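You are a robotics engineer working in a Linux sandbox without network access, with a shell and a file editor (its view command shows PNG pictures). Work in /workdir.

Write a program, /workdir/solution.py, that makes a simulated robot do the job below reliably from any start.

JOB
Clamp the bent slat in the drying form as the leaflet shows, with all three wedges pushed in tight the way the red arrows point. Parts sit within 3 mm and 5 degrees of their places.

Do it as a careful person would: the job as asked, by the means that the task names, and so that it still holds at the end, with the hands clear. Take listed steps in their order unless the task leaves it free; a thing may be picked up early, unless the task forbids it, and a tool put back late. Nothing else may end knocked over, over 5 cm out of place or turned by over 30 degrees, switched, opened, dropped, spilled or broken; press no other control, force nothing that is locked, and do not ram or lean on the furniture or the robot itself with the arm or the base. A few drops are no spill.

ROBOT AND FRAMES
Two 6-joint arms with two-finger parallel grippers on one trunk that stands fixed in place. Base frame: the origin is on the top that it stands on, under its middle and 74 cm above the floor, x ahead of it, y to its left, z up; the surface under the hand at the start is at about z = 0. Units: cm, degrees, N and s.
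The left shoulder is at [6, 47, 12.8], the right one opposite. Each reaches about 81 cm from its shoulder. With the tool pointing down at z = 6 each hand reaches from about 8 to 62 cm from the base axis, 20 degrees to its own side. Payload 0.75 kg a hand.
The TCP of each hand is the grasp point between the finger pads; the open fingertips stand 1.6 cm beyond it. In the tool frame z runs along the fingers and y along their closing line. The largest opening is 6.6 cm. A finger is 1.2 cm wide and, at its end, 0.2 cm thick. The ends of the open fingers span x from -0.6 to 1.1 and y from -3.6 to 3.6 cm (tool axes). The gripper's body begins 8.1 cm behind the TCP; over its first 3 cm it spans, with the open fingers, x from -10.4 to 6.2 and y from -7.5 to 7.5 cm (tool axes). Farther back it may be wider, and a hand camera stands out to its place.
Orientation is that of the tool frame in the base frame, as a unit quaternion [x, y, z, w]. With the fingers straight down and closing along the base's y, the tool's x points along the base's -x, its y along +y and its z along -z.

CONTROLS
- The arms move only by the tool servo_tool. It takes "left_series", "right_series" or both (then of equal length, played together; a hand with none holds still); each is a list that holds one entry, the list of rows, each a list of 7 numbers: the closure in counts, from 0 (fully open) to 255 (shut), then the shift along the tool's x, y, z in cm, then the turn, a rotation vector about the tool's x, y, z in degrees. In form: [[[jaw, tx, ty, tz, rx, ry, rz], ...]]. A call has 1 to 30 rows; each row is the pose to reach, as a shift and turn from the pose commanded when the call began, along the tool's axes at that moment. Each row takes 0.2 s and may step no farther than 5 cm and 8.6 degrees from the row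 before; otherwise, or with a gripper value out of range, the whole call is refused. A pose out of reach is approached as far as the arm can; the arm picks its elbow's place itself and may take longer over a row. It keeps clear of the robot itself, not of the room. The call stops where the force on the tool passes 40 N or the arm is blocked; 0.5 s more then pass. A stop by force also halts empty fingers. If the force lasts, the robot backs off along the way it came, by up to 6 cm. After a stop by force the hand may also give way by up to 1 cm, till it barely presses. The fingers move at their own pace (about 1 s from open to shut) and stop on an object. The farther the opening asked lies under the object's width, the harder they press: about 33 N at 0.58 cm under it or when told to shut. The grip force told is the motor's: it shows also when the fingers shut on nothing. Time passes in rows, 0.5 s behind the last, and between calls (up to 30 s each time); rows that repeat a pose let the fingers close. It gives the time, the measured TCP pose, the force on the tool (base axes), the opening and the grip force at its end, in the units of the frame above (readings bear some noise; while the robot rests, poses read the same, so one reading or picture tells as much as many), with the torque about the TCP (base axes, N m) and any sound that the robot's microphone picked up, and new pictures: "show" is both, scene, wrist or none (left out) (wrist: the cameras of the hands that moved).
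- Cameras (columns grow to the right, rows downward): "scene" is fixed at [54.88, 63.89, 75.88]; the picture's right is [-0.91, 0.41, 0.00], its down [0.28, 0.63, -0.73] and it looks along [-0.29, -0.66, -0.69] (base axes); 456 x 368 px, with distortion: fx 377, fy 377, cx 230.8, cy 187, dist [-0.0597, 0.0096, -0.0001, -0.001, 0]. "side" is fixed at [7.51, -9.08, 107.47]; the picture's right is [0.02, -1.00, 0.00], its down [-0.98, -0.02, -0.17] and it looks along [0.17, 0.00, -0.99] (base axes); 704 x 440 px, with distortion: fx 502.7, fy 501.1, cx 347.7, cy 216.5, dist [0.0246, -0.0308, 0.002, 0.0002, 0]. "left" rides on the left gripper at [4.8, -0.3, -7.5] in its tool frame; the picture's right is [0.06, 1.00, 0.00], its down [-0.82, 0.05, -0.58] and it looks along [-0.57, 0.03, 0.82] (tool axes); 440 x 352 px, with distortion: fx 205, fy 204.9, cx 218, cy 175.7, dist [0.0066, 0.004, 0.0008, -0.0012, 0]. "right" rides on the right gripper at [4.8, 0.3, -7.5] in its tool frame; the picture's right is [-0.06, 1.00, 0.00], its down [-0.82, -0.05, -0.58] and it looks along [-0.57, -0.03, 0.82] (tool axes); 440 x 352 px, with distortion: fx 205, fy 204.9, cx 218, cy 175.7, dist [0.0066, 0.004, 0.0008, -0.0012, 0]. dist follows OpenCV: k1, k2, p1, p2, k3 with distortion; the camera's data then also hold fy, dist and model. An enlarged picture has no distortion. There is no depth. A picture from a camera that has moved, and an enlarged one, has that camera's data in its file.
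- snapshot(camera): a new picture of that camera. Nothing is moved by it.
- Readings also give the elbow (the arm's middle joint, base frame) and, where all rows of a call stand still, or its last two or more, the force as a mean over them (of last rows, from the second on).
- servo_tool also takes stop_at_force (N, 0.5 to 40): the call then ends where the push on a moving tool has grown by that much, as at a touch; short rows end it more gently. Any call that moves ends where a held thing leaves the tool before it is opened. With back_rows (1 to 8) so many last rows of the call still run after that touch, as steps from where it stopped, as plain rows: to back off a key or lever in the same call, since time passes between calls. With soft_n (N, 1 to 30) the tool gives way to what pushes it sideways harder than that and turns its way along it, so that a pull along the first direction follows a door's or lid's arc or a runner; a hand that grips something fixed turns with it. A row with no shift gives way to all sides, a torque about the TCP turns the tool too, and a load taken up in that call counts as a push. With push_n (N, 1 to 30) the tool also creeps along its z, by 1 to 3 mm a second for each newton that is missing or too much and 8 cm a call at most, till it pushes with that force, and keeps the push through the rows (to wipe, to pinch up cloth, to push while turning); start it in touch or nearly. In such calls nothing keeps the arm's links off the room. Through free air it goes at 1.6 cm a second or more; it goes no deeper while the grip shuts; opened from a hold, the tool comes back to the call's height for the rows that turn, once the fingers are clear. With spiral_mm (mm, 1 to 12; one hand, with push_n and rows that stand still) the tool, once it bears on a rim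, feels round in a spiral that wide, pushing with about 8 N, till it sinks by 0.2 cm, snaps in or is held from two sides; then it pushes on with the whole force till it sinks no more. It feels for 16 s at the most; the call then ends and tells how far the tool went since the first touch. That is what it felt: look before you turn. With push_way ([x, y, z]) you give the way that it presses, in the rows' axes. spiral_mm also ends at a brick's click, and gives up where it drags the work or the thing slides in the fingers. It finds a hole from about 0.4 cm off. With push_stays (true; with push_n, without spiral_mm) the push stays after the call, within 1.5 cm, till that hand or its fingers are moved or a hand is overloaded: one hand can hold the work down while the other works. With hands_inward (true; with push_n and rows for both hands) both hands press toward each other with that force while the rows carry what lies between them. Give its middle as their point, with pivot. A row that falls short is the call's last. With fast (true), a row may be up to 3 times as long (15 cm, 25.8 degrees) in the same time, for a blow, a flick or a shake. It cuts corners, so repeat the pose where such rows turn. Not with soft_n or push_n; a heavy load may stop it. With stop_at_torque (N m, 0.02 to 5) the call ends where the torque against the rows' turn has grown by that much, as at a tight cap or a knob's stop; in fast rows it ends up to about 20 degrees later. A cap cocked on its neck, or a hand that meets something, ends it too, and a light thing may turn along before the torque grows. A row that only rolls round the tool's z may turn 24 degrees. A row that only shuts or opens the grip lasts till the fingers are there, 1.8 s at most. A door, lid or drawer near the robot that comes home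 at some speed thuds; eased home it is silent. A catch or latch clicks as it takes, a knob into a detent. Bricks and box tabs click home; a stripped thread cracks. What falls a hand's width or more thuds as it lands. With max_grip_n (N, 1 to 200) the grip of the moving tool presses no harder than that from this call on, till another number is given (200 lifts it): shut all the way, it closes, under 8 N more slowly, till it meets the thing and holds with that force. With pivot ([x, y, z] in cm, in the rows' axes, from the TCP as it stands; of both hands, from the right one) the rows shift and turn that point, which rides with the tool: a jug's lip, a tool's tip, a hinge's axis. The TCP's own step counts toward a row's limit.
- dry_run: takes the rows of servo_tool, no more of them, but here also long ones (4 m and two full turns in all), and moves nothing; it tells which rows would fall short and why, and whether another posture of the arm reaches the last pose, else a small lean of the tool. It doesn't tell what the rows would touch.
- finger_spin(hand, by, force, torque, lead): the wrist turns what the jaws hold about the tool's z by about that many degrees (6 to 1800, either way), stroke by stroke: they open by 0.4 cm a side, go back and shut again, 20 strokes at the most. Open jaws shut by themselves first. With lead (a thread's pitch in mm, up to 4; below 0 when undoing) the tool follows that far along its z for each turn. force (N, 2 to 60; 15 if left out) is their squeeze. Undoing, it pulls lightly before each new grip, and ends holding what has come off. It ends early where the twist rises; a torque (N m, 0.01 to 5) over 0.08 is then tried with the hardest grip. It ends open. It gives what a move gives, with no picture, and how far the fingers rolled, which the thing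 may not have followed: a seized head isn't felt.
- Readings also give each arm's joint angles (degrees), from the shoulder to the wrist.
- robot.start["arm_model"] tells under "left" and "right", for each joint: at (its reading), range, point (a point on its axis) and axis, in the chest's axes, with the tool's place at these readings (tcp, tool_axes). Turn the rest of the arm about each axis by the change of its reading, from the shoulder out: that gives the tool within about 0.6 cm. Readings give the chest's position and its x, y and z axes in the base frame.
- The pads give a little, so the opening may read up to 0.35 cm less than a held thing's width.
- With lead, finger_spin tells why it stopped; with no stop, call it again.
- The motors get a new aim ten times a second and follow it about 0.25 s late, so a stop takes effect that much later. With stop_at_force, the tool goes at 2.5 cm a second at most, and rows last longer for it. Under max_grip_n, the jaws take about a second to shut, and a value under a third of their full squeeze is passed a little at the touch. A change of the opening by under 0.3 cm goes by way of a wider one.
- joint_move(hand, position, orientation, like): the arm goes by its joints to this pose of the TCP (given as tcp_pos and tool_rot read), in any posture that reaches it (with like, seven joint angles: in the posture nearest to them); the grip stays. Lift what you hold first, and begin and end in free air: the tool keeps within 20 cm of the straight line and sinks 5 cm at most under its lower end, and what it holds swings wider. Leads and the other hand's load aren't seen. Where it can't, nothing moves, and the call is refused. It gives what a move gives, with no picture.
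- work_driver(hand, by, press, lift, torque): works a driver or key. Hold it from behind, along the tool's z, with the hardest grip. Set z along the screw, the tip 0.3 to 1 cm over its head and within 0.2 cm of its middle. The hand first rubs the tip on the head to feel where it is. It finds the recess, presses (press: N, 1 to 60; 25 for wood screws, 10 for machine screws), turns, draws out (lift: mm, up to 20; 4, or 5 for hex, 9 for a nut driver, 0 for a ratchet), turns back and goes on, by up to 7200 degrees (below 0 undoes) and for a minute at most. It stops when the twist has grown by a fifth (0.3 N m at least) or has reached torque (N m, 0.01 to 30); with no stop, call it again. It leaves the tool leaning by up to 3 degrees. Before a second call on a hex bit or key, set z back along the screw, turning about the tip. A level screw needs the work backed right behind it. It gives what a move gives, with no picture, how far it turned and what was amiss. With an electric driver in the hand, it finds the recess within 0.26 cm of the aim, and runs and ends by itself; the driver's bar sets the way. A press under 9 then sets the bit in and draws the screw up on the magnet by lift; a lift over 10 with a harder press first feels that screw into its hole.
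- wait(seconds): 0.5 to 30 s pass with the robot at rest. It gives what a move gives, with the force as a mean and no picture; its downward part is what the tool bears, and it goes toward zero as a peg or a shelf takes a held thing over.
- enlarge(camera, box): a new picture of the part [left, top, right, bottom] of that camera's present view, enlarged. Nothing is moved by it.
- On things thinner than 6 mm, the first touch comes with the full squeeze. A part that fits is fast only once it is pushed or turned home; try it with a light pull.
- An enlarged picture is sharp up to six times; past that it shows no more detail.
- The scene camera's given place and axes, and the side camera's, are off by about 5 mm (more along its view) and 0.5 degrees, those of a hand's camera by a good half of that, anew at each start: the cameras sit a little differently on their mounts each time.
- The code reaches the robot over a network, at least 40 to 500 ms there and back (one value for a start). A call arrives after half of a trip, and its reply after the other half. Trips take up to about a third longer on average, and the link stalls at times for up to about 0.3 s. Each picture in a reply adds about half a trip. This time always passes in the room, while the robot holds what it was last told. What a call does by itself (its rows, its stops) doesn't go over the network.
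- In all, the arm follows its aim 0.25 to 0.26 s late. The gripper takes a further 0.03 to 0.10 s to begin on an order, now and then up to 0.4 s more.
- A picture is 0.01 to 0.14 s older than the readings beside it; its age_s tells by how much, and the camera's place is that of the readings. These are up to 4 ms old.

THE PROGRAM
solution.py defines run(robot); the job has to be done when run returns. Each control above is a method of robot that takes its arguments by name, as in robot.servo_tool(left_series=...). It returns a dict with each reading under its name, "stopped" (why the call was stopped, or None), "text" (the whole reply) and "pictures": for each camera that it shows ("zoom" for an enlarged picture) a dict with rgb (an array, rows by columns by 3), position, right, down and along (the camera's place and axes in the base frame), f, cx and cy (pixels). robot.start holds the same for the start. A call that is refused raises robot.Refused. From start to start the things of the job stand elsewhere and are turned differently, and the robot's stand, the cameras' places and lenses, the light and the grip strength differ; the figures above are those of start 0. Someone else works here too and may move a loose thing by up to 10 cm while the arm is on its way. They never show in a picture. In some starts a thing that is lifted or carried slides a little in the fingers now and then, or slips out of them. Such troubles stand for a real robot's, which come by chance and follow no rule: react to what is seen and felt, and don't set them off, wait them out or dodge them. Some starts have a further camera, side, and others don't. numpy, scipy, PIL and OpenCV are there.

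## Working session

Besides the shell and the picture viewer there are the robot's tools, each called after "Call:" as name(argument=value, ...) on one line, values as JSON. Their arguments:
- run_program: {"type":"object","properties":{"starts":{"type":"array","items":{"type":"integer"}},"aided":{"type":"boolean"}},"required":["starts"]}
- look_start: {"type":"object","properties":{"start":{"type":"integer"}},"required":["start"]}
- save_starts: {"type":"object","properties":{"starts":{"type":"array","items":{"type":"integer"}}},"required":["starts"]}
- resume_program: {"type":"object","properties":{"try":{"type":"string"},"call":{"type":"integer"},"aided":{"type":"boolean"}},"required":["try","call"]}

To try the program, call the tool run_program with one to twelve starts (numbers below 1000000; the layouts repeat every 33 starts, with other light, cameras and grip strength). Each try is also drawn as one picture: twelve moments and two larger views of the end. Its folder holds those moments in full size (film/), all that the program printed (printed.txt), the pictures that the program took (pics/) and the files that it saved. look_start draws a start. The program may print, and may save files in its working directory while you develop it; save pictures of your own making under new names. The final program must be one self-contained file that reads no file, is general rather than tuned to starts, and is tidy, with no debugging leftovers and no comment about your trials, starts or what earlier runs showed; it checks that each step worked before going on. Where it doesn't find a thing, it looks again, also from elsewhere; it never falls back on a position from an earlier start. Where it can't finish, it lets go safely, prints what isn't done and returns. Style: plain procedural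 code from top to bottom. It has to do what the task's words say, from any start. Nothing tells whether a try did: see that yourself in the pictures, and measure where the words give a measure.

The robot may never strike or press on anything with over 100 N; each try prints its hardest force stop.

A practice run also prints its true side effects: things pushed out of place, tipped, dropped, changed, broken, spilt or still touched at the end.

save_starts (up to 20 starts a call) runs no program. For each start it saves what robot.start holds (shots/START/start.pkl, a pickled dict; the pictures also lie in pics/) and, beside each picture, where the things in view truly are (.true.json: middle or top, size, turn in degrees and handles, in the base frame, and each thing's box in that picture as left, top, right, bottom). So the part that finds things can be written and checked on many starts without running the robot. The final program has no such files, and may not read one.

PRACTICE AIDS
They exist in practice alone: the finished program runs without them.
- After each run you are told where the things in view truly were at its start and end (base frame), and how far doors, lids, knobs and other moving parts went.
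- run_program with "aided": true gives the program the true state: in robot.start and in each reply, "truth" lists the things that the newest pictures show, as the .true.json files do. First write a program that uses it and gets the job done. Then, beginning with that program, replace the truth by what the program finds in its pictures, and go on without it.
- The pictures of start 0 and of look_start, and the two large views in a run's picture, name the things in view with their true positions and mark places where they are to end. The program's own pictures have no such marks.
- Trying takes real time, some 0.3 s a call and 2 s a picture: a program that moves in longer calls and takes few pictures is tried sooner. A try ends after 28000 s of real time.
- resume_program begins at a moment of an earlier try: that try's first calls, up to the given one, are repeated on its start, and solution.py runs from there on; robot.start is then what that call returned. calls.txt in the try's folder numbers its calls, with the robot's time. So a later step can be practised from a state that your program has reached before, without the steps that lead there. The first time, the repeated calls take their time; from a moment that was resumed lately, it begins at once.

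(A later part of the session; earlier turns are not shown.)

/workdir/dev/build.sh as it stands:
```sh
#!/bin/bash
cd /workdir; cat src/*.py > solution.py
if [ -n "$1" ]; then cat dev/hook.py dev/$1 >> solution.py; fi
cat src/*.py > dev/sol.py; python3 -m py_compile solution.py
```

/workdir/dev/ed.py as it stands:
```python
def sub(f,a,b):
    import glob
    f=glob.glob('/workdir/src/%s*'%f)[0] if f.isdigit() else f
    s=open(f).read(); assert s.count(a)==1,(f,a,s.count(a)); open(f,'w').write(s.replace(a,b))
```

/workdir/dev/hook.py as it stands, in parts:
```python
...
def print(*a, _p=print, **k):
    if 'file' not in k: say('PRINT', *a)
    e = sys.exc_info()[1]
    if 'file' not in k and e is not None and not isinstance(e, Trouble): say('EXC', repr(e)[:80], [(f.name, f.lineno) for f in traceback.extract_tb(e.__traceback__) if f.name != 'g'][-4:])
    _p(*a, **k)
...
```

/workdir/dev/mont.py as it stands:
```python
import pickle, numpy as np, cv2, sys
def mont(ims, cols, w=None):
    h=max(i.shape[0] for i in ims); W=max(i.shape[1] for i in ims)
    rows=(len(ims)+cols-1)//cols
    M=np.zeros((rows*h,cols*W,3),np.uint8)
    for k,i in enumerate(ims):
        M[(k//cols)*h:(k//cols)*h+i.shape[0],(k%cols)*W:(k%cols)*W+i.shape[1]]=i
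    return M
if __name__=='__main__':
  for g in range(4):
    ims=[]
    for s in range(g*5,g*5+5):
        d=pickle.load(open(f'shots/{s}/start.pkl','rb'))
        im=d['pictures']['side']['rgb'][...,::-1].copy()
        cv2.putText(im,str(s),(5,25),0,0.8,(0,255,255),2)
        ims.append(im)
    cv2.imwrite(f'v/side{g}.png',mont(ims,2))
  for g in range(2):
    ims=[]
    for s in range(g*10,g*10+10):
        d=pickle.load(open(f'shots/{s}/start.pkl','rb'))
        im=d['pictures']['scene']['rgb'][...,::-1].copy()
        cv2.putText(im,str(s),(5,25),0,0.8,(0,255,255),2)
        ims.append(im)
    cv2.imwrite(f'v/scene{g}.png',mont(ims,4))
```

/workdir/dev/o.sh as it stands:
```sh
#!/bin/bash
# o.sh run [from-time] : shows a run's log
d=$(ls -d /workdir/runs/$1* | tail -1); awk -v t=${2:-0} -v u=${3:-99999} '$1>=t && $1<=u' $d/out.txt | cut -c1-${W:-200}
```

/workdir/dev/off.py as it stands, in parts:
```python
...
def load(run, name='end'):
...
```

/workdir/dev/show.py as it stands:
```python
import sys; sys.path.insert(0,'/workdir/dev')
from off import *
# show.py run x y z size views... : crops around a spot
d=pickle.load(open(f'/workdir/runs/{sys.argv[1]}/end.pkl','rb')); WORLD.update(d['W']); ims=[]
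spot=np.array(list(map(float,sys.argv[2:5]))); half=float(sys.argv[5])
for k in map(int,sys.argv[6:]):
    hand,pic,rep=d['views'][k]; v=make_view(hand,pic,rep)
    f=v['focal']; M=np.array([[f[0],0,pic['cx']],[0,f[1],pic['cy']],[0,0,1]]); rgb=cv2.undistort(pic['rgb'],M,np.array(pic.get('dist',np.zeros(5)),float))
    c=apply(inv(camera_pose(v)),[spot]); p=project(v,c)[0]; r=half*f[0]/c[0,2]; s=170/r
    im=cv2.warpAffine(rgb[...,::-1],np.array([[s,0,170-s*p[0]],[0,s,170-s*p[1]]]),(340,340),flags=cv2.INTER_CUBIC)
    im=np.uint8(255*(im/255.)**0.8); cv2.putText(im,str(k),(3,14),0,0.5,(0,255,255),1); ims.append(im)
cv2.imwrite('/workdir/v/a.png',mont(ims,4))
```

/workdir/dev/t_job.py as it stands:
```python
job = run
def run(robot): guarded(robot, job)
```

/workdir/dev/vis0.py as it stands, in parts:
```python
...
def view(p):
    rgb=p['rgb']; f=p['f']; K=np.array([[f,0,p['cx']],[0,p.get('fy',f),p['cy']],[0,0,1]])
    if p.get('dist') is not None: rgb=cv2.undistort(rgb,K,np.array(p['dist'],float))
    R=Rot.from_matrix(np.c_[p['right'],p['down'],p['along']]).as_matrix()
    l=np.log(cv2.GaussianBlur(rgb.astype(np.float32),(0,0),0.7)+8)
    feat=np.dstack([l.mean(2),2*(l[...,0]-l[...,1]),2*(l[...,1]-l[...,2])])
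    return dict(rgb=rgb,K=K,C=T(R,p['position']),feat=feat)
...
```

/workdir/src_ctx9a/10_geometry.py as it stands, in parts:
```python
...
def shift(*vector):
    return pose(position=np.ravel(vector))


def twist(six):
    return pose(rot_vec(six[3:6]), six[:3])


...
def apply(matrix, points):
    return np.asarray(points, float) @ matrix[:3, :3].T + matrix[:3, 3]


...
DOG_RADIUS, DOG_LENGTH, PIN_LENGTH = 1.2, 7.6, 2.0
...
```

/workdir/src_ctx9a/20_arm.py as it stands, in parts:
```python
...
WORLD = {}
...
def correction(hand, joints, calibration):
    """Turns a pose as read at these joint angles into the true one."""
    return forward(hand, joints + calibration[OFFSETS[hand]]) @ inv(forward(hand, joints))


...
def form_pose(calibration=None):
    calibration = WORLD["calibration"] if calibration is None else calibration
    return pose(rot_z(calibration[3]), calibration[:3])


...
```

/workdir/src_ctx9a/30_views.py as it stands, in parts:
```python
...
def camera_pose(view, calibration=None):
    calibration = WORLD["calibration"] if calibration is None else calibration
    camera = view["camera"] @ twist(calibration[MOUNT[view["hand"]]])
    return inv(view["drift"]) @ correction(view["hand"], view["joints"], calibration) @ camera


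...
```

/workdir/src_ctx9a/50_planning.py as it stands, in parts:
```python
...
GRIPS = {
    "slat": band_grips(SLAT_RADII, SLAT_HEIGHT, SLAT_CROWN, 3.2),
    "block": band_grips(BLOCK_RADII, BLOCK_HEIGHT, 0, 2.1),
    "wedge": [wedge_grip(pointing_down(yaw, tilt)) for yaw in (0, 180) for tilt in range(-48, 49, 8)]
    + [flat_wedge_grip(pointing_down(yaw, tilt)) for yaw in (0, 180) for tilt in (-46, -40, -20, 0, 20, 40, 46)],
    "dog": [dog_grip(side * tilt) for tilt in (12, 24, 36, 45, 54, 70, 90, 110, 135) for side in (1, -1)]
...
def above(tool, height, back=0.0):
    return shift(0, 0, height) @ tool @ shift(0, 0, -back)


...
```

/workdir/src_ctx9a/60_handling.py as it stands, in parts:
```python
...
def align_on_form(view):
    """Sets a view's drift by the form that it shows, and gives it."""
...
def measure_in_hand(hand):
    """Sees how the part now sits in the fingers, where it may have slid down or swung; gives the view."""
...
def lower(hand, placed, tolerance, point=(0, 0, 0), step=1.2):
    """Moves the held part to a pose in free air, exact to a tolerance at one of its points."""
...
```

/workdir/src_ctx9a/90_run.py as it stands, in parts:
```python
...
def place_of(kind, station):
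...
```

```bash
cd /workdir && W=170 dev/o.sh 040_start2 516 545 ; echo; W=170 dev/o.sh 040_start2 606 700 | grep -v "lies\|plan" | head -40; echo; W=170 dev/o.sh 040_start35 570 602;  W=170 dev/o.sh 040_start35 674 790 | grep -v "lies\|plan" | head -40; python3 dev/show.py 040_start2 31 -22.4 4 6 75 77 79 81 83 85 87 88
```

```text
 516.8  pick dog True opening 2.27
 528.2    in hand v[76] share 1.00 n 59 change [ 0.01  0.01 -0.01 -0.18  0.67  0.48] opening 2.27
 528.2    form v[75] share 0.89 n 65 [ 0.06 -0.34  0.07 -0.21  0.01  0.03]
 531.5    in hand v[78] share 1.00 n 59 change [-0.01 -0.   -0.   -0.   -0.06 -0.08] opening 2.27
 531.5    form v[77] share 0.62 n 48 [0. 0. 0. 0. 0. 0.]
 539.6     feel right beyond 0 left [0.27 0.22 1.36] F [-1.5, -2.6, 12.5]
 539.6    in hand v[80] share 1.00 n 59 change [-0.01 -0.01  0.04  0.39  4.18 -0.62] opening 2.27
 542.8     feel right beyond 0 left [0.3  0.19 1.35] F [-0.8, -2.4, 14.4]
 544.5     settle right left 0.19 [ 0.02  0.18 -0.  ] in 0.0 s

 606.4     feel right beyond 0.25 left [-0.01  0.07 -0.05] F [0.0, -0.9, 9.0]
 606.4  let go right [ 0.05 -0.08  0.01 -0.17 -0.08 -0.2 ] F [0.0, -0.9, 9.0]
 624.3   search dog [91, 92] ['[ 12.07 -18.09   0.96] yaw -1.9 tilt 89.5 t0.77'] cpu 1.1
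 624.3 STEP slat None
 630.9    form v[93] share 0.94 n 168 [ 0.08 -0.07  0.   -0.01  0.05 -0.02]
 630.9  ERROR slat None [-0.04 -0.12  0.05 -0.01  0.04  0.06]
 630.9 STEP block None
 633.8    form v[94] share 0.97 n 204 [ 0.06 -0.09 -0.04 -0.03  0.02 -0.07]
 633.8  ERROR block None [-0.13  0.02 -0.04 -0.04 -0.14 -0.05]
 633.8 STEP dog 0
 640.2    form v[95] share 0.90 n 233 [ 0.18 -0.03 -0.02  0.03 -0.22 -0.2 ]
 640.2  ERROR dog 0 [ 0.01 -0.03 -0.16  0.31 -0.21  0.  ]
 640.2 STEP dog 1
 644.3    form v[97] share 0.97 n 174 [ 0.15  0.04  0.09  0.12 -0.07 -0.28]
 644.3  ERROR dog 1 [-0.02 -0.09 -0.27  0.09 -0.22 -0.  ]
 644.3 STEP dog 2
 644.3  PICK dog right [  9.52 -18.08   1.47] yaw -0.3 tilt 36.5 -> [ 30.77 -22.32   7.11] yaw -179.8 tilt 54.0
 666.9     feel right beyond 0 left [ 0.02  0.06 -0.03] F [-0.5, 0.5, 3.3]
 670.1  pick dog True opening 2.25
 681.6    in hand v[104] share 1.00 n 58 change [ 0.1  -0.01  0.07 -0.69  1.12  0.75] opening 2.25
 681.6    form v[103] share 0.89 n 66 [ 0.04 -0.34  0.07 -0.21  0.   -0.01]
 684.9    in hand v[106] share 1.00 n 59 change [ 0.09  0.01 -0.17  0.08 -2.34  0.08] opening 2.25
 684.9    form v[105] share 0.73 n 57 [ 0.16 -0.49 -0.16 -0.48  0.21  0.29]
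 693.0     feel right beyond 0 left [0.26 0.12 1.35] F [-1.1, -0.7, 12.2]
 693.0    in hand v[108] share 1.00 n 58 change [ 0.01 -0.02 -0.04  0.76  3.05 -1.36] opening 2.23
 698.1     feel right beyond 0 left [-0.03  0.05  0.15] F [0.5, 1.8, 3.2]
 698.1    in hand v[110] share 0.74 n 51 change [  0.08   0.02  -0.39   0.56 -14.86  -0.26] opening 2.23
 698.1  let go right [  0.23  -0.39   0.82  -0.59 -14.63  -0.21] F [0.5, 1.8, 3.2]

 570.8  pick dog True opening 2.29
 582.6    in hand v[73] share 1.00 n 57 change [-0.24  0.01 -0.01 -0.06  0.64  0.47] opening 2.29
 582.6    form v[72] share 0.89 n 66 [ 0.13 -0.33  0.03 -0.28  0.03  0.1 ]
 586.8    in hand v[75] share 1.00 n 57 change [ 0.08 -0.01 -0.04  0.29 -1.98 -0.22] opening 2.29
 586.8    form v[74] share 0.66 n 51 [ 0.  0.  0.  0.  0. -0.]
 597.3     feel right beyond 0 left [0.43 0.11 1.15] F [-1.9, -2.8, 16.1]
 597.3    in hand v[77] share 0.97 n 59 change [-0.08  0.01  0.03  0.68  8.55 -0.42] opening 2.29
 601.3     feel right beyond 0 left [0.26 0.18 1.29] F [-1.2, -2.9, 12.3]
 674.0     feel right beyond 0.25 left [-0.1   0.15 -0.06] F [0.3, -0.5, 5.9]
 674.0  let go right [ 0.07 -0.16  0.11 -0.31 -0.27  0.01] F [0.3, -0.5, 5.9]
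 692.9   search dog [88, 89] ['[ 11.79 -18.16   0.8 ] yaw 0.6 tilt 89.2 t0.69'] cpu 1.2
 692.9 STEP slat None
 700.0    form v[90] share 0.91 n 149 [ 0.1  -0.05 -0.03 -0.07  0.03 -0.09]
 700.0  ERROR slat None [-0.06  0.05  0.06 -0.01 -0.08 -0.35]
 700.0 STEP block None
 705.2    form v[91] share 0.92 n 157 [ 0.1   0.02 -0.03 -0.13  0.02 -0.13]
 705.2  ERROR block None [-0.14 -0.08 -0.03  0.06  0.12  0.2 ]
 705.2 STEP dog 0
 710.6    form v[92] share 0.87 n 233 [ 0.25  0.08 -0.04 -0.16 -0.16 -0.25]
 710.6  ERROR dog 0 [ 0.05 -0.01 -0.33 -0.01 -0.02  0.  ]
 710.6 STEP dog 1
 715.4    form v[94] share 0.95 n 174 [ 0.18  0.17  0.08 -0.02  0.01 -0.25]
 715.4  ERROR dog 1 [ 0.05 -0.04 -0.35 -0.03 -0.04  0.  ]
 715.4 STEP dog 2
 715.4  PICK dog right [  9.24 -18.14   1.3 ] yaw -0.5 tilt 36.8 -> [ 30.92 -22.42   7.04] yaw -179.9 tilt 54.0
 744.5   search dog [98, 99] ['[  2.28 -14.08   0.9 ] yaw 60.8 tilt 89.9 t0.58'] cpu 1.0
 744.5  pick dog False opening 6.56
 744.5  PICK dog right [  1.9  -13.71   1.83] yaw 135.0 tilt 0.3 -> [ 11.47 -18.     2.07] yaw 180.0 tilt 0.0
 771.0     feel right beyond 0 left [ 0.   -0.07 -0.06] F [1.2, -2.9, 2.3]
 774.5  pick dog True opening 2.29
 777.3    in hand v[105] share 0.99 n 68 change [-0.19 -0.01  0.03 -0.09 -0.01  0.06] opening 2.29
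 777.3    form v[104] share 0.94 n 50 [-0.01 -0.07 -0.03  0.   -0.03  0.03]
 786.2     feel right beyond 0.25 left [ 0.1   0.13 -0.12] F [0.4, 0.4, 1.9]
 786.2  let go right [-0.17  0.05 -0.1  -0.11 -0.08 -0.42] F [0.4, 0.4, 1.9]
```

View /workdir/v/a.png

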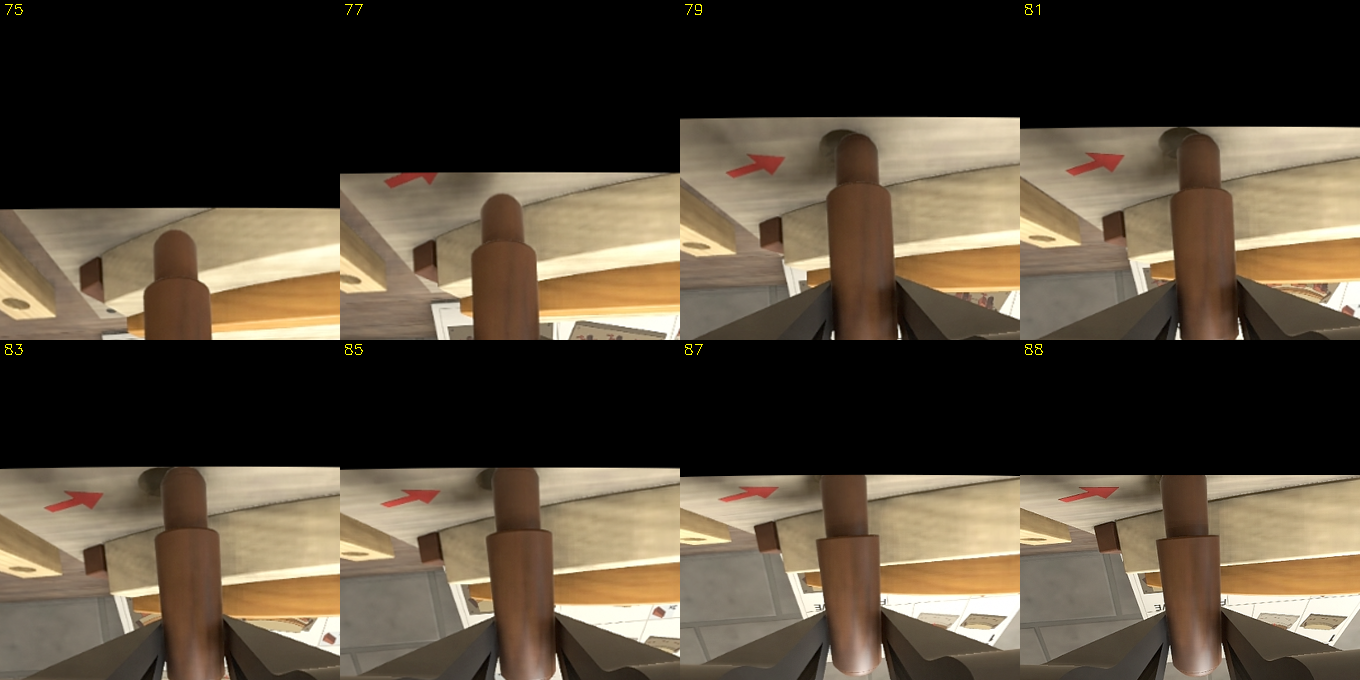

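```bash
cd /workdir && cat runs/040_*/out.txt | grep "form v" | awk '{s=$5; n=$7; c++; if (s<=0.72 || n<=25) f++} END{print c, f}'; cat runs/040_*/out.txt | grep -B1 "form v" | awk '/form v/{s=$5; n=$7; if (s<=0.72 || n<=25) {print prev; print}} {prev=$0}' | cut -c1-130 | head -60; grep -n "align_on_form" dev/*.py | grep -v sol.py | cut -c1-250
```

```text
616 12
 129.7    in hand v[23] share 1.00 n 49 change [ 0.01  0.04  0.18  2.09 -0.57 -0.74] opening 1.11
 129.7    form v[23] share 1.00 n 2 [0. 0. 0. 0. 0. 0.]
 486.6    in hand v[70] share 1.00 n 96 change [-0.29 -0.11 -0.02 -0.99  0.55  0.15] opening 2.24
 486.6    form v[69] share 0.00 n 0 [0. 0. 0. 0. 0. 0.]
 531.5    in hand v[78] share 1.00 n 59 change [-0.01 -0.   -0.   -0.   -0.06 -0.08] opening 2.27
 531.5    form v[77] share 0.62 n 48 [0. 0. 0. 0. 0. 0.]
 598.8    in hand v[90] share 1.00 n 61 change [-0.22 -0.12  0.26 -1.11  1.49 -0.29] opening 2.25
 598.8    form v[89] share 0.00 n 0 [0. 0. 0. 0. 0. 0.]
 138.5    in hand v[23] share 1.00 n 50 change [ 0.02  0.05  0.31  1.4  -1.7  -1.4 ] opening 1.13
 138.5    form v[23] share 1.00 n 4 [ 0.  0.  0.  0.  0. -0.]
 532.9    in hand v[67] share 1.00 n 97 change [ 0.04 -0.16 -0.23 -1.41  0.07  0.5 ] opening 2.28
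 532.9    form v[66] share 0.00 n 0 [ 0.  0.  0.  0.  0. -0.]
 586.8    in hand v[75] share 1.00 n 57 change [ 0.08 -0.01 -0.04  0.29 -1.98 -0.22] opening 2.29
 586.8    form v[74] share 0.66 n 51 [ 0.  0.  0.  0.  0. -0.]
 664.7    in hand v[87] share 0.97 n 61 change [ 0.19 -0.16 -0.11 -1.46  8.14 -0.54] opening 2.27
 664.7    form v[86] share 0.00 n 0 [ 0.  0.  0.  0.  0. -0.]
1237.9    in hand v[173] share 1.00 n 84 change [ 0.07 -0.19  0.04 -0.21 -0.43  0.06] opening 4.1
1237.9    form v[172] share 0.72 n 21 [ 0.  0.  0.  0.  0. -0.]
1311.4    in hand v[179] share 1.00 n 65 change [ 0.12 -0.09  0.08 -0.95 -0.12  0.2 ] opening 4.12
1311.4    form v[178] share 0.81 n 17 [ 0.  0.  0.  0.  0. -0.]
 440.7    in hand v[64] share 1.00 n 59 change [-0.01 -0.02  0.08  0.04  1.54 -0.1 ] opening 2.29
 440.7    form v[63] share 0.72 n 66 [ 0.  0.  0.  0.  0. -0.]
 125.9    in hand v[23] share 1.00 n 41 change [-0.03 -0.   -0.02 -0.68  1.17  0.23] opening 1.13
 125.9    form v[23] share 0.50 n 1 [0. 0. 0. 0. 0. 0.]
dev/hook.py:43:wrapped('align_on_form', lambda r, c, view: say('   form', WORLD['fit'], untwist(inv(form_pose()) @ r @ form_pose())))
dev/t_force.py:14:        v = look(hand); align_on_form(v); lies_as_known(with_close_up(v, wedge), wedge, 0.5); lies_as_known(with_close_up(v, dog), dog, 0.3)
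```

```bash
cd /workdir && cat > /tmp/e3.py <<'EOF'
import sys
sys.path.insert(0,'dev')
from ed import sub
sub('60','''def align_on_form(view):
    """Sets a view's drift by the form that it shows, and gives it."""
    to_camera, form = inv(camera_pose(view)), form_pose()
''','''def align_on_form(view, expected=np.eye(4)):
    """Sets a view's drift by the form that it shows, or else to what is expected, and gives it."""
    view["drift"] = expected
    to_camera, form = inv(camera_pose(view)), form_pose()
''')
sub('60','''        view["drift"] = form @ twist(numbers) @ inv(form)''','''        view["drift"] = expected @ form @ twist(numbers) @ inv(form)''')
sub('90','''    seen = align_on_form(measure_in_hand(hand)) @ goal
    for x, y in ((0, 0), (0.3, 0), (0, 0.3), (-0.3, 0), (0, -0.3)):
        aim = shift(x, y, 0) @ seen
''','''    for x, y in ((0, 0), (0, 0), (0.3, 0), (0, 0.3), (-0.3, 0), (0, -0.3)):
        drift = align_on_form(measure_in_hand(hand), drift)
        aim = shift(x, y, 0) @ drift @ goal
''')
EOF
python3 /tmp/e3.py; sed -i "s/wrapped('align_on_form', lambda r, c, view: /wrapped('align_on_form', lambda r, c, view, *a: /" dev/hook.py; dev/build.sh t_job.py
cat > /tmp/d2.py <<'EOF'
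import sys; sys.path.insert(0,'/workdir/dev')
from off import *
for run,ids in (('040_start2',(75,77,79,81,83,85,87)),('040_start35',(72,74,76,78,80,82,84))):
    d,vs=load(run)
    WORLD['things']=[t for t in WORLD['things'] if t['kind']!='wedge' and not (t['kind']=='dog' and t['pose'][1,3]<-18)]
    drift=np.eye(4)
    for k in ids:
        v=vs[k]; 
        dog={'kind':'dog','pose':correction('right',v['joints'],WORLD['calibration'])@v['tool']@inv(GRIPS['dog'][9]['pose'])}
        WORLD['things'].append(dog)
        f=S.fit_edges; res=[]
        def g(*a,**k): r=f(*a,**k); res.append(r[2:]); return r
        S.fit_edges=g
        drift=align_on_form(v,drift); S.fit_edges=f; WORLD['things'].pop()
        h=(form_pose()@place_of('dog',2))[:3,3]-[0,0,1.8]
        print(k,res,apply(drift,h)-h)
EOF
python3 /tmp/d2.py
```

```text
75 [(np.float64(0.8904109589041096), 65)] [ 0.06 -0.33  0.12]
77 [(np.float64(0.7066666666666667), 53)] [ 0.06 -0.33  0.12]
79 [(np.float64(0.896551724137931), 52)] [ 0.1  -0.35  0.15]
81 [(np.float64(0.8035714285714286), 45)] [ 0.11 -0.37  0.12]
83 [(np.float64(0.9285714285714286), 52)] [ 0.1  -0.38  0.17]
85 [(np.float64(0.8545454545454545), 47)] [ 0.09 -0.4   0.18]
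87 [(np.float64(0.875), 42)] [ 0.04 -0.39  0.19]
72 [(np.float64(0.8904109589041096), 65)] [ 0.15 -0.33  0.08]
74 [(np.float64(0.5526315789473685), 42)] [ 0.15 -0.33  0.08]
76 [(np.float64(0.9107142857142857), 51)] [ 0.21 -0.34  0.07]
78 [(np.float64(0.7931034482758621), 46)] [ 0.24 -0.36  0.09]
80 [(np.float64(0.7586206896551724), 44)] [ 0.19 -0.34  0.11]
82 [(np.float64(0.7288135593220338), 43)] [ 0.2  -0.34  0.11]
84 [(np.float64(0.7966101694915254), 47)] [ 0.13 -0.29  0.16]
```

```bash
cd /workdir && for f in runs/040_*/out.txt runs/039_*/out.txt runs/038_*/out.txt; do awk -v f=$f '/STEP/{st=$3" "$4} /PICK dog/{pk=$0} st ~ /^dog/ && /feel .* beyond 0 left/ { s=$0; sub(/.*left \[ */,"",s); split(s,a," "); if (a[3]+0>0.6) {n=split(pk,b,"->"); print f, st, $1, a[1],a[2],a[3], b[2]} }' $f; done | awk '{k=$1" "$2" "$3; c[k]++; l[k]=$0} END{for (k in c) print c[k], l[k]}' | cut -c1-150
```

```text
11 runs/040_start2/out.txt dog 2 693.0 0.26 0.12 1.35]  [ 30.77 -22.32   7.11] yaw -179.8 tilt 54.0
1 runs/038_start7/out.txt dog 1 759.1 0.17 0.19 0.95]  [29.3  -1.19  7.11] yaw -149.5 tilt 24.0
10 runs/040_start35/out.txt dog 2 651.0 0.15 0.09 1.29]  [ 30.92 -22.42   7.04] yaw -179.9 tilt 54.0
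1 runs/039_start16/out.txt dog 2 761.5 0.2 0.08 0.88]  [ 30.42 -22.     6.99] yaw -179.2 tilt 54.0
```

```bash
cd /workdir && cat > /tmp/e4.py <<'EOF'
import sys
sys.path.insert(0,'dev')
from ed import sub
sub('90','''    for x, y in ((0, 0), (0, 0), (0.3, 0), (0, 0.3), (-0.3, 0), (0, -0.3)):
''','''    for attempt, (x, y) in enumerate(((0, 0), (0, 0), (0.3, 0), (0, 0.3), (-0.3, 0), (0, -0.3))):
''')
sub('90','''            lower(hand, above(aim, PIN_LENGTH + height), np.inf, step=0.4)
''','''            lower(hand, above(aim, PIN_LENGTH + height), 0.12 if attempt else np.inf, (0, 0, -DOG_LENGTH / 2), 0.4)
''')
EOF
python3 /tmp/e4.py; dev/build.sh t_job.py; sed -n '/^def bring_dog/,/^def bring_wedge/p' src/90_run.py
```

```text
def bring_dog(station):
    """Leads a dog's pin into its hole, feeling round where it meets the rim, and lets it drop home."""
    hand, goal = fetch("dog", form_pose() @ place_of("dog", station))
    drift = carry_over(hand, goal, PIN_LENGTH + 3.5)
    move(hand, above(tool_for(hand, drift @ goal), PIN_LENGTH + 2.0))
    for attempt, (x, y) in enumerate(((0, 0), (0, 0), (0.3, 0), (0, 0.3), (-0.3, 0), (0, -0.3))):
        drift = align_on_form(measure_in_hand(hand), drift)
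        aim = shift(x, y, 0) @ drift @ goal
        for height in (1.4, 0.9, 0.5):
            lower(hand, above(aim, PIN_LENGTH + height), 0.12 if attempt else np.inf, (0, 0, -DOG_LENGTH / 2), 0.4)
        if sinks_to(hand, above(aim, 0.7), 0, 0.6):
            measure_in_hand(hand)
            if (WORLD["held"][hand]["pose"] - aim)[2, 3] < PIN_LENGTH - 0.4:
                return let_go(hand, goal)
    raise Trouble("the dog's pin doesn't go into its hole")


def bring_wedge(station):
```

Call:
run_program(starts=[2,68,49,37,38,40,43,45,46,48,51], aided=true)

```text
start 2: the program ran to its end; ended at 1068 s after 723 calls; force stops 0; side effects: none; picture: runs/041_start2/film.png
truly, at the start (base frame, cm): bent slat middle [39.9, 10.2, 2.6], turned 135.0 degrees; curved clamping block middle [31.2, 32.0, 1.5], turned 178.0 degrees; bench dog middle [10.2, -31.5, 3.8], turned 96.0 degrees; wedge middle [21.2, -56.9, 2.1], turned -83.0 degrees; bench dog middle [49.2, -9.9, 1.2], turned -89.0 degrees; wedge middle [17.6, -8.2, 2.1], turned -9.0 degrees; bench dog middle [21.4, -18.9, 3.8], turned -94.0 degrees; wedge middle [30.9, -53.9, 2.1], turned 167.0 degrees; dog stand middle [35.0, -35.0, 1.3], turned -90.0 degrees; leaflet middle [62.7, -11.5, 13.3], turned -90.0 degrees
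truly, at the end (base frame, cm): bent slat middle [36.5, -11.6, 5.4], turned -90.0 degrees; curved clamping block middle [35.0, -11.7, 4.3], turned -90.0 degrees; bench dog middle [29.3, -11.2, 4.6], turned 146.0 degrees; wedge middle [31.4, -11.3, 4.9], turned -95.0 degrees; bench dog middle [31.0, -22.4, 4.6], turned 8.0 degrees; wedge middle [33.1, -0.8, 4.9], turned -113.0 degrees; bench dog middle [31.1, 0.0, 4.6], turned 176.0 degrees; wedge middle [33.0, -21.8, 4.9], turned -77.0 degrees; dog stand middle [35.0, -35.0, 1.3], turned -90.0 degrees; wide splat middle [31.2, 54.7, 1.0], turned -1.0 degrees; narrow slat middle [22.5, 54.7, 1.0], turned 2.0 degrees; narrow slat middle [39.7, 54.7, 1.0], turned -3.0 degrees; peg stand middle [47.0, 56.5, 0.9], turned -90.0 degrees
trouble: the right arm was stopped on its way: stopped in row 1 (right hand): the held thing left the tool; the commanded pose is now the measured one
the slat is clamped

start 68: the program ran to its end; ended at 1255 s after 654 calls; force stops 0; side effects: none; picture: runs/041_start68/film.png
truly, at the start (base frame, cm): bent slat middle [39.9, 10.2, 2.6], turned 135.0 degrees; curved clamping block middle [31.2, 32.0, 1.5], turned 178.0 degrees; bench dog middle [10.2, -31.5, 3.8], turned 96.0 degrees; wedge middle [21.2, -56.9, 2.1], turned -83.0 degrees; bench dog middle [49.2, -9.9, 1.2], turned -89.0 degrees; wedge middle [17.6, -8.2, 2.1], turned -9.0 degrees; bench dog middle [21.4, -18.9, 3.8], turned -94.0 degrees; wedge middle [30.9, -53.9, 2.1], turned 167.0 degrees; dog stand middle [35.0, -35.0, 1.3], turned -90.0 degrees; round peg middle [47.0, 54.0, 2.3], turned -90.0 degrees; narrow slat middle [39.7, 54.7, 1.0], turned -3.0 degrees; wide splat middle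 [31.2, 54.7, 1.0], turned -1.0 degrees; peg stand middle [47.0, 56.5, 0.9], turned -90.0 degrees; narrow slat middle [22.5, 54.7, 1.0], turned 2.0 degrees; leaflet middle [62.7, -11.5, 13.3], turned -90.0 degrees
truly, at the end (base frame, cm): bent slat middle [36.5, -11.5, 5.4], turned -90.0 degrees; curved clamping block middle [35.0, -11.7, 4.3], turned -90.0 degrees; bench dog middle [29.3, -11.2, 4.6], turned -101.0 degrees; wedge middle [33.0, -21.8, 4.9], turned -77.0 degrees; bench dog middle [31.0, -22.4, 4.6], turned 5.0 degrees; wedge middle [31.4, -11.3, 4.9], turned -95.0 degrees; bench dog middle [31.1, -0.1, 4.6], turned -168.0 degrees; wedge middle [33.1, -0.8, 4.9], turned -113.0 degrees; dog stand middle [35.0, -35.0, 1.3], turned -90.0 degrees; wide splat middle [31.2, 54.7, 1.0], turned -1.0 degrees; narrow slat middle [22.5, 54.7, 1.0], turned 2.0 degrees; narrow slat middle [39.7, 54.7, 1.0], turned -3.0 degrees; peg stand middle [47.0, 56.5, 0.9], turned -90.0 degrees
the slat is clamped

start 49: the program ran to its end; ended at 988 s after 667 calls; force stops 0; side effects: none; picture: runs/041_start49/film.png
truly, at the start (base frame, cm): bent slat middle [25.4, 15.2, 2.6], turned -166.0 degrees; curved clamping block middle [27.7, 30.8, 1.5], turned -19.0 degrees; bench dog middle [20.9, -50.5, 3.8], turned 88.0 degrees; wedge middle [55.4, -39.3, 2.1], turned 2.0 degrees; bench dog middle [34.3, -32.5, 1.2], turned 84.0 degrees; wedge middle [30.5, -46.2, 2.1], turned -97.0 degrees; bench dog middle [49.6, -32.0, 3.8], turned 41.0 degrees; wedge middle [9.2, -29.0, 2.1], turned -68.0 degrees; round peg middle [47.0, 54.0, 2.3], turned -90.0 degrees; dog stand middle [35.4, -35.9, 1.3], turned -98.0 degrees; narrow slat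 middle [39.7, 54.7, 1.0], turned -3.0 degrees; round peg middle [47.0, 59.0, 2.3], turned -90.0 degrees; wide splat middle [31.2, 54.7, 1.0], turned -1.0 degrees; peg stand middle [47.0, 56.5, 0.9], turned -90.0 degrees; narrow slat middle [22.5, 54.7, 1.0], turned 2.0 degrees; leaflet middle [62.7, -11.5, 13.3], turned -90.0 degrees
truly, at the end (base frame, cm): bent slat middle [36.5, -11.3, 5.4], turned -90.0 degrees; curved clamping block middle [35.0, -11.3, 4.3], turned -90.0 degrees; bench dog middle [29.3, -11.3, 4.6], turned 118.0 degrees; wedge middle [33.0, -21.9, 4.9], turned -78.0 degrees; bench dog middle [31.0, -22.4, 4.6], turned 146.0 degrees; wedge middle [33.1, -0.8, 4.9], turned -114.0 degrees; bench dog middle [31.1, 0.0, 4.6], turned 12.0 degrees; wedge middle [31.4, -11.4, 4.9], turned -96.0 degrees; dog stand middle [35.4, -35.9, 1.3], turned -98.0 degrees; wide splat middle [31.2, 54.7, 1.0], turned -1.0 degrees; narrow slat middle [22.5, 54.7, 1.0], turned 2.0 degrees; narrow slat middle [39.7, 54.7, 1.0], turned -3.0 degrees; round peg middle [47.0, 54.0, 2.3], turned -90.0 degrees; peg stand middle [47.0, 56.5, 0.9], turned -90.0 degrees; round peg middle [47.0, 59.0, 2.3], turned -90.0 degrees
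the slat is clamped

start 37: the program ran to its end; ended at 1050 s after 609 calls; force stops 0; side effects: none; picture: runs/041_start37/film.png
truly, at the start (base frame, cm): bent slat middle [23.2, 21.7, 2.6], turned -169.0 degrees; curved clamping block middle [33.6, 34.6, 1.5], turned 170.0 degrees; bench dog middle [35.7, -20.9, 3.8], turned -180.0 degrees; wedge middle [35.4, -33.8, 2.1], turned 148.0 degrees; bench dog middle [50.0, -28.5, 3.8], turned 148.0 degrees; wedge middle [45.7, -39.6, 2.1], turned -52.0 degrees; bench dog middle [15.6, -16.5, 3.8], turned -48.0 degrees; wedge middle [49.1, -11.3, 2.1], turned 86.0 degrees; dog stand middle [35.0, -25.0, 1.3], turned -90.0 degrees; leaflet middle [62.7, -1.3, 13.3], turned -90.0 degrees
truly, at the end (base frame, cm): bent slat middle [36.5, -1.6, 5.4], turned -90.0 degrees; curved clamping block middle [35.0, -1.7, 4.3], turned -90.0 degrees; bench dog middle [29.3, -1.3, 4.6], turned -27.0 degrees; wedge middle [31.4, -1.3, 4.9], turned -95.0 degrees; bench dog middle [31.0, -12.5, 4.6], turned 76.0 degrees; wedge middle [33.1, 9.3, 4.9], turned -113.0 degrees; bench dog middle [31.1, 9.9, 4.6], turned 67.0 degrees; wedge middle [33.0, -11.9, 4.9], turned -78.0 degrees; dog stand middle [35.0, -25.0, 1.3], turned -90.0 degrees; wide splat middle [31.2, 64.7, 1.0], turned -1.0 degrees; narrow slat middle [22.5, 64.7, 1.0], turned 2.0 degrees; narrow slat middle [39.7, 64.7, 1.0], turned -3.0 degrees; peg stand middle [47.0, 66.5, 0.9], turned -90.0 degrees
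the slat is clamped

start 38: the program ran to its end; ended at 1054 s after 612 calls; force stops 0; side effects: none; picture: runs/041_start38/film.png
truly, at the start (base frame, cm): bent slat middle [29.0, 24.1, 2.6], turned 23.0 degrees; curved clamping block middle [43.9, 42.9, 1.5], turned 4.0 degrees; bench dog middle [52.6, -33.7, 3.8], turned 85.0 degrees; wedge middle [57.1, -25.4, 2.1], turned 26.0 degrees; bench dog middle [19.9, -3.1, 3.8], turned 6.0 degrees; wedge middle [24.7, -39.3, 2.1], turned 147.0 degrees; bench dog middle [31.5, -22.3, 3.4], turned 22.0 degrees; wedge middle [17.7, -21.4, 2.1], turned -31.0 degrees; dog stand middle [35.0, -25.0, 1.3], turned -90.0 degrees; leaflet middle [60.7, 7.8, 13.3], turned -90.0 degrees
truly, at the end (base frame, cm): bent slat middle [36.5, -1.4, 5.4], turned -90.0 degrees; curved clamping block middle [35.0, -1.3, 4.3], turned -90.0 degrees; bench dog middle [29.3, -1.2, 4.6], turned 79.0 degrees; wedge middle [33.0, -11.9, 4.9], turned -78.0 degrees; bench dog middle [31.1, 10.0, 4.6], turned 81.0 degrees; wedge middle [31.4, -1.3, 4.9], turned -96.0 degrees; bench dog middle [31.0, -12.5, 4.6], turned 117.0 degrees; wedge middle [33.1, 9.3, 4.9], turned -114.0 degrees; dog stand middle [35.0, -25.0, 1.3], turned -90.0 degrees; wide splat middle [31.2, 64.7, 1.0], turned -1.0 degrees; narrow slat middle [39.7, 64.7, 1.0], turned -3.0 degrees; narrow slat middle [22.5, 64.7, 1.0], turned 2.0 degrees; peg stand middle [47.0, 66.5, 0.9], turned -90.0 degrees
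the slat is clamped

start 40: the program ran to its end; ended at 859 s after 599 calls; force stops 0; side effects: none; picture: runs/041_start40/film.png
truly, at the start (base frame, cm): bent slat middle [36.0, 22.5, 2.6], turned -173.0 degrees; curved clamping block middle [43.6, 38.8, 1.5], turned -17.0 degrees; bench dog middle [24.5, -15.8, 3.8], turned -104.0 degrees; wedge middle [37.9, -42.3, 2.1], turned 67.0 degrees; bench dog middle [48.6, -4.6, 3.8], turned -50.0 degrees; wedge middle [18.5, -25.0, 2.1], turned -156.0 degrees; bench dog middle [19.1, -11.2, 3.8], turned -174.0 degrees; wedge middle [28.3, -37.3, 2.1], turned 153.0 degrees; dog stand middle [35.0, -25.0, 1.3], turned -90.0 degrees; leaflet middle [62.7, -1.5, 13.3], turned -90.0 degrees
truly, at the end (base frame, cm): bent slat middle [36.5, -1.3, 5.4], turned -90.0 degrees; curved clamping block middle [35.0, -1.4, 4.3], turned -90.0 degrees; bench dog middle [29.3, -1.2, 4.6], turned 162.0 degrees; wedge middle [33.0, -11.9, 4.9], turned -78.0 degrees; bench dog middle [31.0, -12.5, 4.6], turned -93.0 degrees; wedge middle [33.1, 9.2, 4.9], turned -114.0 degrees; bench dog middle [31.1, 10.0, 4.6], turned -104.0 degrees; wedge middle [31.4, -1.3, 4.9], turned -96.0 degrees; dog stand middle [35.0, -25.0, 1.3], turned -90.0 degrees; wide splat middle [31.2, 64.7, 1.0], turned -1.0 degrees; narrow slat middle [22.5, 64.7, 1.0], turned 2.0 degrees; narrow slat middle [39.7, 64.7, 1.0], turned -3.0 degrees; round peg middle [47.0, 64.0, 2.3], turned -90.0 degrees; peg stand middle [47.0, 66.5, 0.9], turned -90.0 degrees; round peg middle [47.0, 69.0, 2.3], turned -90.0 degrees
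the slat is clamped

start 43: the program ran to its end; ended at 989 s after 662 calls; force stops 0; side effects: none; picture: runs/041_start43/film.png
truly, at the start (base frame, cm): bent slat middle [28.0, 13.2, 2.6], turned -171.0 degrees; curved clamping block middle [29.0, 33.1, 1.5], turned 1.0 degrees; bench dog middle [46.1, -11.1, 3.8], turned 33.0 degrees; wedge middle [40.2, -47.2, 2.1], turned 51.0 degrees; bench dog middle [19.7, -18.2, 3.8], turned -38.0 degrees; wedge middle [10.9, -31.6, 2.1], turned 12.0 degrees; bench dog middle [9.3, -17.6, 3.8], turned -58.0 degrees; wedge middle [20.8, -35.5, 2.1], turned 33.0 degrees; dog stand middle [35.0, -35.0, 1.3], turned -90.0 degrees; leaflet middle [60.8, -13.2, 13.3], turned -92.0 degrees
truly, at the end (base frame, cm): bent slat middle [36.5, -11.5, 5.4], turned -90.0 degrees; curved clamping block middle [35.0, -11.7, 4.3], turned -90.0 degrees; bench dog middle [30.9, -22.4, 4.6], turned 12.0 degrees; wedge middle [33.0, -21.8, 4.9], turned -77.0 degrees; bench dog middle [29.3, -11.2, 4.6], turned -79.0 degrees; wedge middle [33.1, -0.8, 4.9], turned -113.0 degrees; bench dog middle [31.1, -0.1, 4.6], turned 33.0 degrees; wedge middle [31.4, -11.2, 4.9], turned -95.0 degrees; dog stand middle [35.0, -35.0, 1.3], turned -90.0 degrees; wide splat middle [31.2, 54.7, 1.0], turned -1.0 degrees; narrow slat middle [22.5, 54.7, 1.0], turned 2.0 degrees; narrow slat middle [39.7, 54.7, 1.0], turned -3.0 degrees; round peg middle [47.0, 54.0, 2.3], turned -90.0 degrees; peg stand middle [47.0, 56.5, 0.9], turned -90.0 degrees; round peg middle [47.0, 59.0, 2.3], turned -90.0 degrees
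trouble: the block isn't seen at its place
the slat is clamped

start 45: the program ran to its end; ended at 1123 s after 673 calls; force stops 0; side effects: none; picture: runs/041_start45/film.png
truly, at the start (base frame, cm): bent slat middle [26.2, 26.6, 2.6], turned 172.0 degrees; curved clamping block middle [42.1, 42.8, 1.5], turned -21.0 degrees; bench dog middle [39.1, -38.5, 3.8], turned 155.0 degrees; wedge middle [22.9, -32.2, 2.1], turned 10.0 degrees; bench dog middle [51.4, -32.7, 3.8], turned 52.0 degrees; wedge middle [23.6, -16.9, 2.1], turned -125.0 degrees; bench dog middle [21.0, 4.4, 3.8], turned -159.0 degrees; wedge middle [53.4, -43.1, 2.1], turned 108.0 degrees; dog stand middle [35.0, -25.0, 1.3], turned -90.0 degrees; leaflet middle [58.8, -4.2, 13.3], turned -95.0 degrees
truly, at the end (base frame, cm): bent slat middle [36.5, -1.3, 5.4], turned -90.0 degrees; curved clamping block middle [35.0, -1.4, 4.3], turned -90.0 degrees; bench dog middle [29.3, -1.3, 4.6], turned 143.0 degrees; wedge middle [33.0, -11.9, 4.9], turned -78.0 degrees; bench dog middle [31.0, -12.4, 4.6], turned 43.0 degrees; wedge middle [31.4, -1.3, 4.9], turned -96.0 degrees; bench dog middle [31.1, 10.0, 4.6], turned -17.0 degrees; wedge middle [33.1, 9.2, 4.9], turned -114.0 degrees; dog stand middle [35.0, -25.0, 1.3], turned -90.0 degrees; wide splat middle [31.2, 64.7, 1.0], turned -1.0 degrees; narrow slat middle [22.5, 64.7, 1.0], turned 2.0 degrees; narrow slat middle [39.7, 64.7, 1.0], turned -3.0 degrees; peg stand middle [47.0, 66.5, 0.9], turned -90.0 degrees
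trouble: the slat isn't seen at its place
the slat is clamped

start 46: the program ran to its end; ended at 1051 s after 676 calls; force stops 0; side effects: none; picture: runs/041_start46/film.png
truly, at the start (base frame, cm): bent slat middle [18.9, 3.2, 2.6], turned -93.0 degrees; curved clamping block middle [31.8, 34.6, 1.5], turned -177.0 degrees; bench dog middle [47.8, -25.4, 3.8], turned 175.0 degrees; wedge middle [10.7, -25.8, 2.1], turned -136.0 degrees; bench dog middle [19.1, -14.7, 3.8], turned -177.0 degrees; wedge middle [30.8, -38.8, 2.1], turned 131.0 degrees; bench dog middle [14.0, -35.5, 3.8], turned 119.0 degrees; wedge middle [52.7, -31.1, 2.1], turned 80.0 degrees; dog stand middle [35.0, -25.0, 1.3], turned -90.0 degrees; round peg middle [47.0, 64.0, 2.3], turned -90.0 degrees; narrow slat middle [39.7, 64.7, 1.0], turned -3.0 degrees; wide splat middle [31.2, 64.7, 1.0], turned -1.0 degrees; peg stand middle [47.0, 66.5, 0.9], turned -90.0 degrees; round peg middle [47.0, 69.0, 2.3], turned -90.0 degrees; narrow slat middle [22.5, 64.7, 1.0], turned 2.0 degrees
truly, at the end (base frame, cm): bent slat middle [36.5, -1.3, 5.4], turned -90.0 degrees; curved clamping block middle [35.0, -1.6, 4.3], turned -90.0 degrees; bench dog middle [31.1, 10.0, 4.6], turned 142.0 degrees; wedge middle [31.4, -1.3, 4.9], turned -96.0 degrees; bench dog middle [29.3, -1.2, 4.6], turned -36.0 degrees; wedge middle [33.1, 9.2, 4.9], turned -114.0 degrees; bench dog middle [31.0, -12.4, 4.6], turned -162.0 degrees; wedge middle [33.0, -11.9, 4.9], turned -78.0 degrees; dog stand middle [35.0, -25.0, 1.3], turned -90.0 degrees; wide splat middle [31.2, 64.7, 1.0], turned -1.0 degrees; narrow slat middle [22.5, 64.7, 1.0], turned 2.0 degrees; narrow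 slat middle [39.7, 64.7, 1.0], turned -3.0 degrees; peg stand middle [47.0, 66.5, 0.9], turned -90.0 degrees
trouble: the slat isn't seen at its place
the slat is clamped

start 48: the program ran to its end; ended at 851 s after 604 calls; force stops 0; side effects: none; picture: runs/041_start48/film.png
truly, at the start (base frame, cm): bent slat middle [43.9, 13.6, 2.6], turned -67.0 degrees; curved clamping block middle [29.5, 34.8, 1.5], turned 179.0 degrees; bench dog middle [39.5, -45.6, 3.8], turned -143.0 degrees; wedge middle [22.5, -27.4, 2.1], turned -157.0 degrees; bench dog middle [28.5, -46.0, 3.8], turned -24.0 degrees; wedge middle [48.0, -25.1, 2.1], turned 110.0 degrees; bench dog middle [47.5, -14.7, 3.8], turned 138.0 degrees; wedge middle [30.7, -53.0, 2.1], turned -43.0 degrees; round peg middle [47.0, 54.0, 2.3], turned -90.0 degrees; narrow slat middle [39.7, 54.7, 1.0], turned -3.0 degrees; wide splat middle [31.2, 54.7, 1.0], turned -1.0 degrees; peg stand middle [47.0, 56.5, 0.9], turned -90.0 degrees; round peg middle [47.0, 59.0, 2.3], turned -90.0 degrees; narrow slat middle [22.5, 54.7, 1.0], turned 2.0 degrees; dog stand middle [35.0, -35.0, 1.3], turned -90.0 degrees
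truly, at the end (base frame, cm): bent slat middle [36.5, -11.7, 5.4], turned -90.0 degrees; curved clamping block middle [34.9, -11.3, 4.3], turned -90.0 degrees; bench dog middle [29.3, -11.2, 4.6], turned 103.0 degrees; wedge middle [33.1, -0.8, 4.9], turned -114.0 degrees; bench dog middle [31.1, -0.1, 4.6], turned -76.0 degrees; wedge middle [33.0, -21.9, 4.9], turned -78.0 degrees; bench dog middle [31.0, -22.4, 4.6], turned 104.0 degrees; wedge middle [31.4, -11.3, 4.9], turned -96.0 degrees; dog stand middle [35.0, -35.0, 1.3], turned -90.0 degrees; wide splat middle [31.2, 54.7, 1.0], turned -1.0 degrees; narrow slat middle [22.5, 54.7, 1.0], turned 2.0 degrees; narrow slat middle [39.7, 54.7, 1.0], turned -3.0 degrees; round peg middle [47.0, 54.0, 2.3], turned -90.0 degrees; peg stand middle [47.0, 56.5, 0.9], turned -90.0 degrees; round peg middle [47.0, 59.0, 2.3], turned -90.0 degrees
trouble: the left arm was stopped on its way: stopped in row 2 (left hand): the held thing left the tool; the commanded pose is now the measured one
the slat is clamped

start 51: the program ran to its end; ended at 1532 s after 997 calls; force stops 0; side effects: none; picture: runs/041_start51/film.png
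truly, at the start (base frame, cm): bent slat middle [33.6, 18.9, 2.6], turned -168.0 degrees; curved clamping block middle [42.9, 36.3, 1.5], turned -176.0 degrees; bench dog middle [32.0, -42.7, 3.8], turned -153.0 degrees; wedge middle [8.9, -23.7, 2.1], turned -80.0 degrees; bench dog middle [49.4, -38.6, 3.8], turned -152.0 degrees; wedge middle [20.0, -15.4, 2.1], turned 38.0 degrees; bench dog middle [46.2, -31.7, 3.8], turned 108.0 degrees; wedge middle [51.3, -29.3, 2.1], turned 86.0 degrees; round peg middle [47.0, 64.0, 2.3], turned -90.0 degrees; narrow slat middle [39.7, 64.7, 1.0], turned -3.0 degrees; wide splat middle [31.2, 64.7, 1.0], turned -1.0 degrees; dog stand middle [35.0, -25.0, 1.3], turned -90.0 degrees; peg stand middle [47.0, 66.5, 0.9], turned -90.0 degrees; round peg middle [47.0, 69.0, 2.3], turned -90.0 degrees; narrow slat middle [22.5, 64.7, 1.0], turned 2.0 degrees
truly, at the end (base frame, cm): bent slat middle [36.5, -1.7, 5.4], turned -90.0 degrees; curved clamping block middle [35.0, -1.7, 4.3], turned -90.0 degrees; bench dog middle [31.1, 10.0, 4.6], turned -146.0 degrees; wedge middle [33.0, -11.8, 4.9], turned -77.0 degrees; bench dog middle [31.0, -12.4, 4.6], turned 122.0 degrees; wedge middle [33.1, 9.2, 4.9], turned -113.0 degrees; bench dog middle [29.3, -1.2, 4.6], turned 52.0 degrees; wedge middle [31.4, -1.3, 4.9], turned -95.0 degrees; dog stand middle [35.0, -25.0, 1.3], turned -90.0 degrees; wide splat middle [31.2, 64.7, 1.0], turned -1.0 degrees; narrow slat middle [22.5, 64.7, 1.0], turned 2.0 degrees; narrow slat middle [39.7, 64.7, 1.0], turned -3.0 degrees; peg stand middle [47.0, 66.5, 0.9], turned -90.0 degrees
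trouble: the block isn't in the fingers as it should be
trouble: the right arm was stopped on its way: stopped in row 13 (right hand): the held thing left the tool; the commanded pose is now the measured one
trouble: the right arm was stopped on its way: stopped in row 21 (right hand): the held thing left the tool; the commanded pose is now the measured one
trouble: the wedge can't be made out in the hand
the slat is clamped
```

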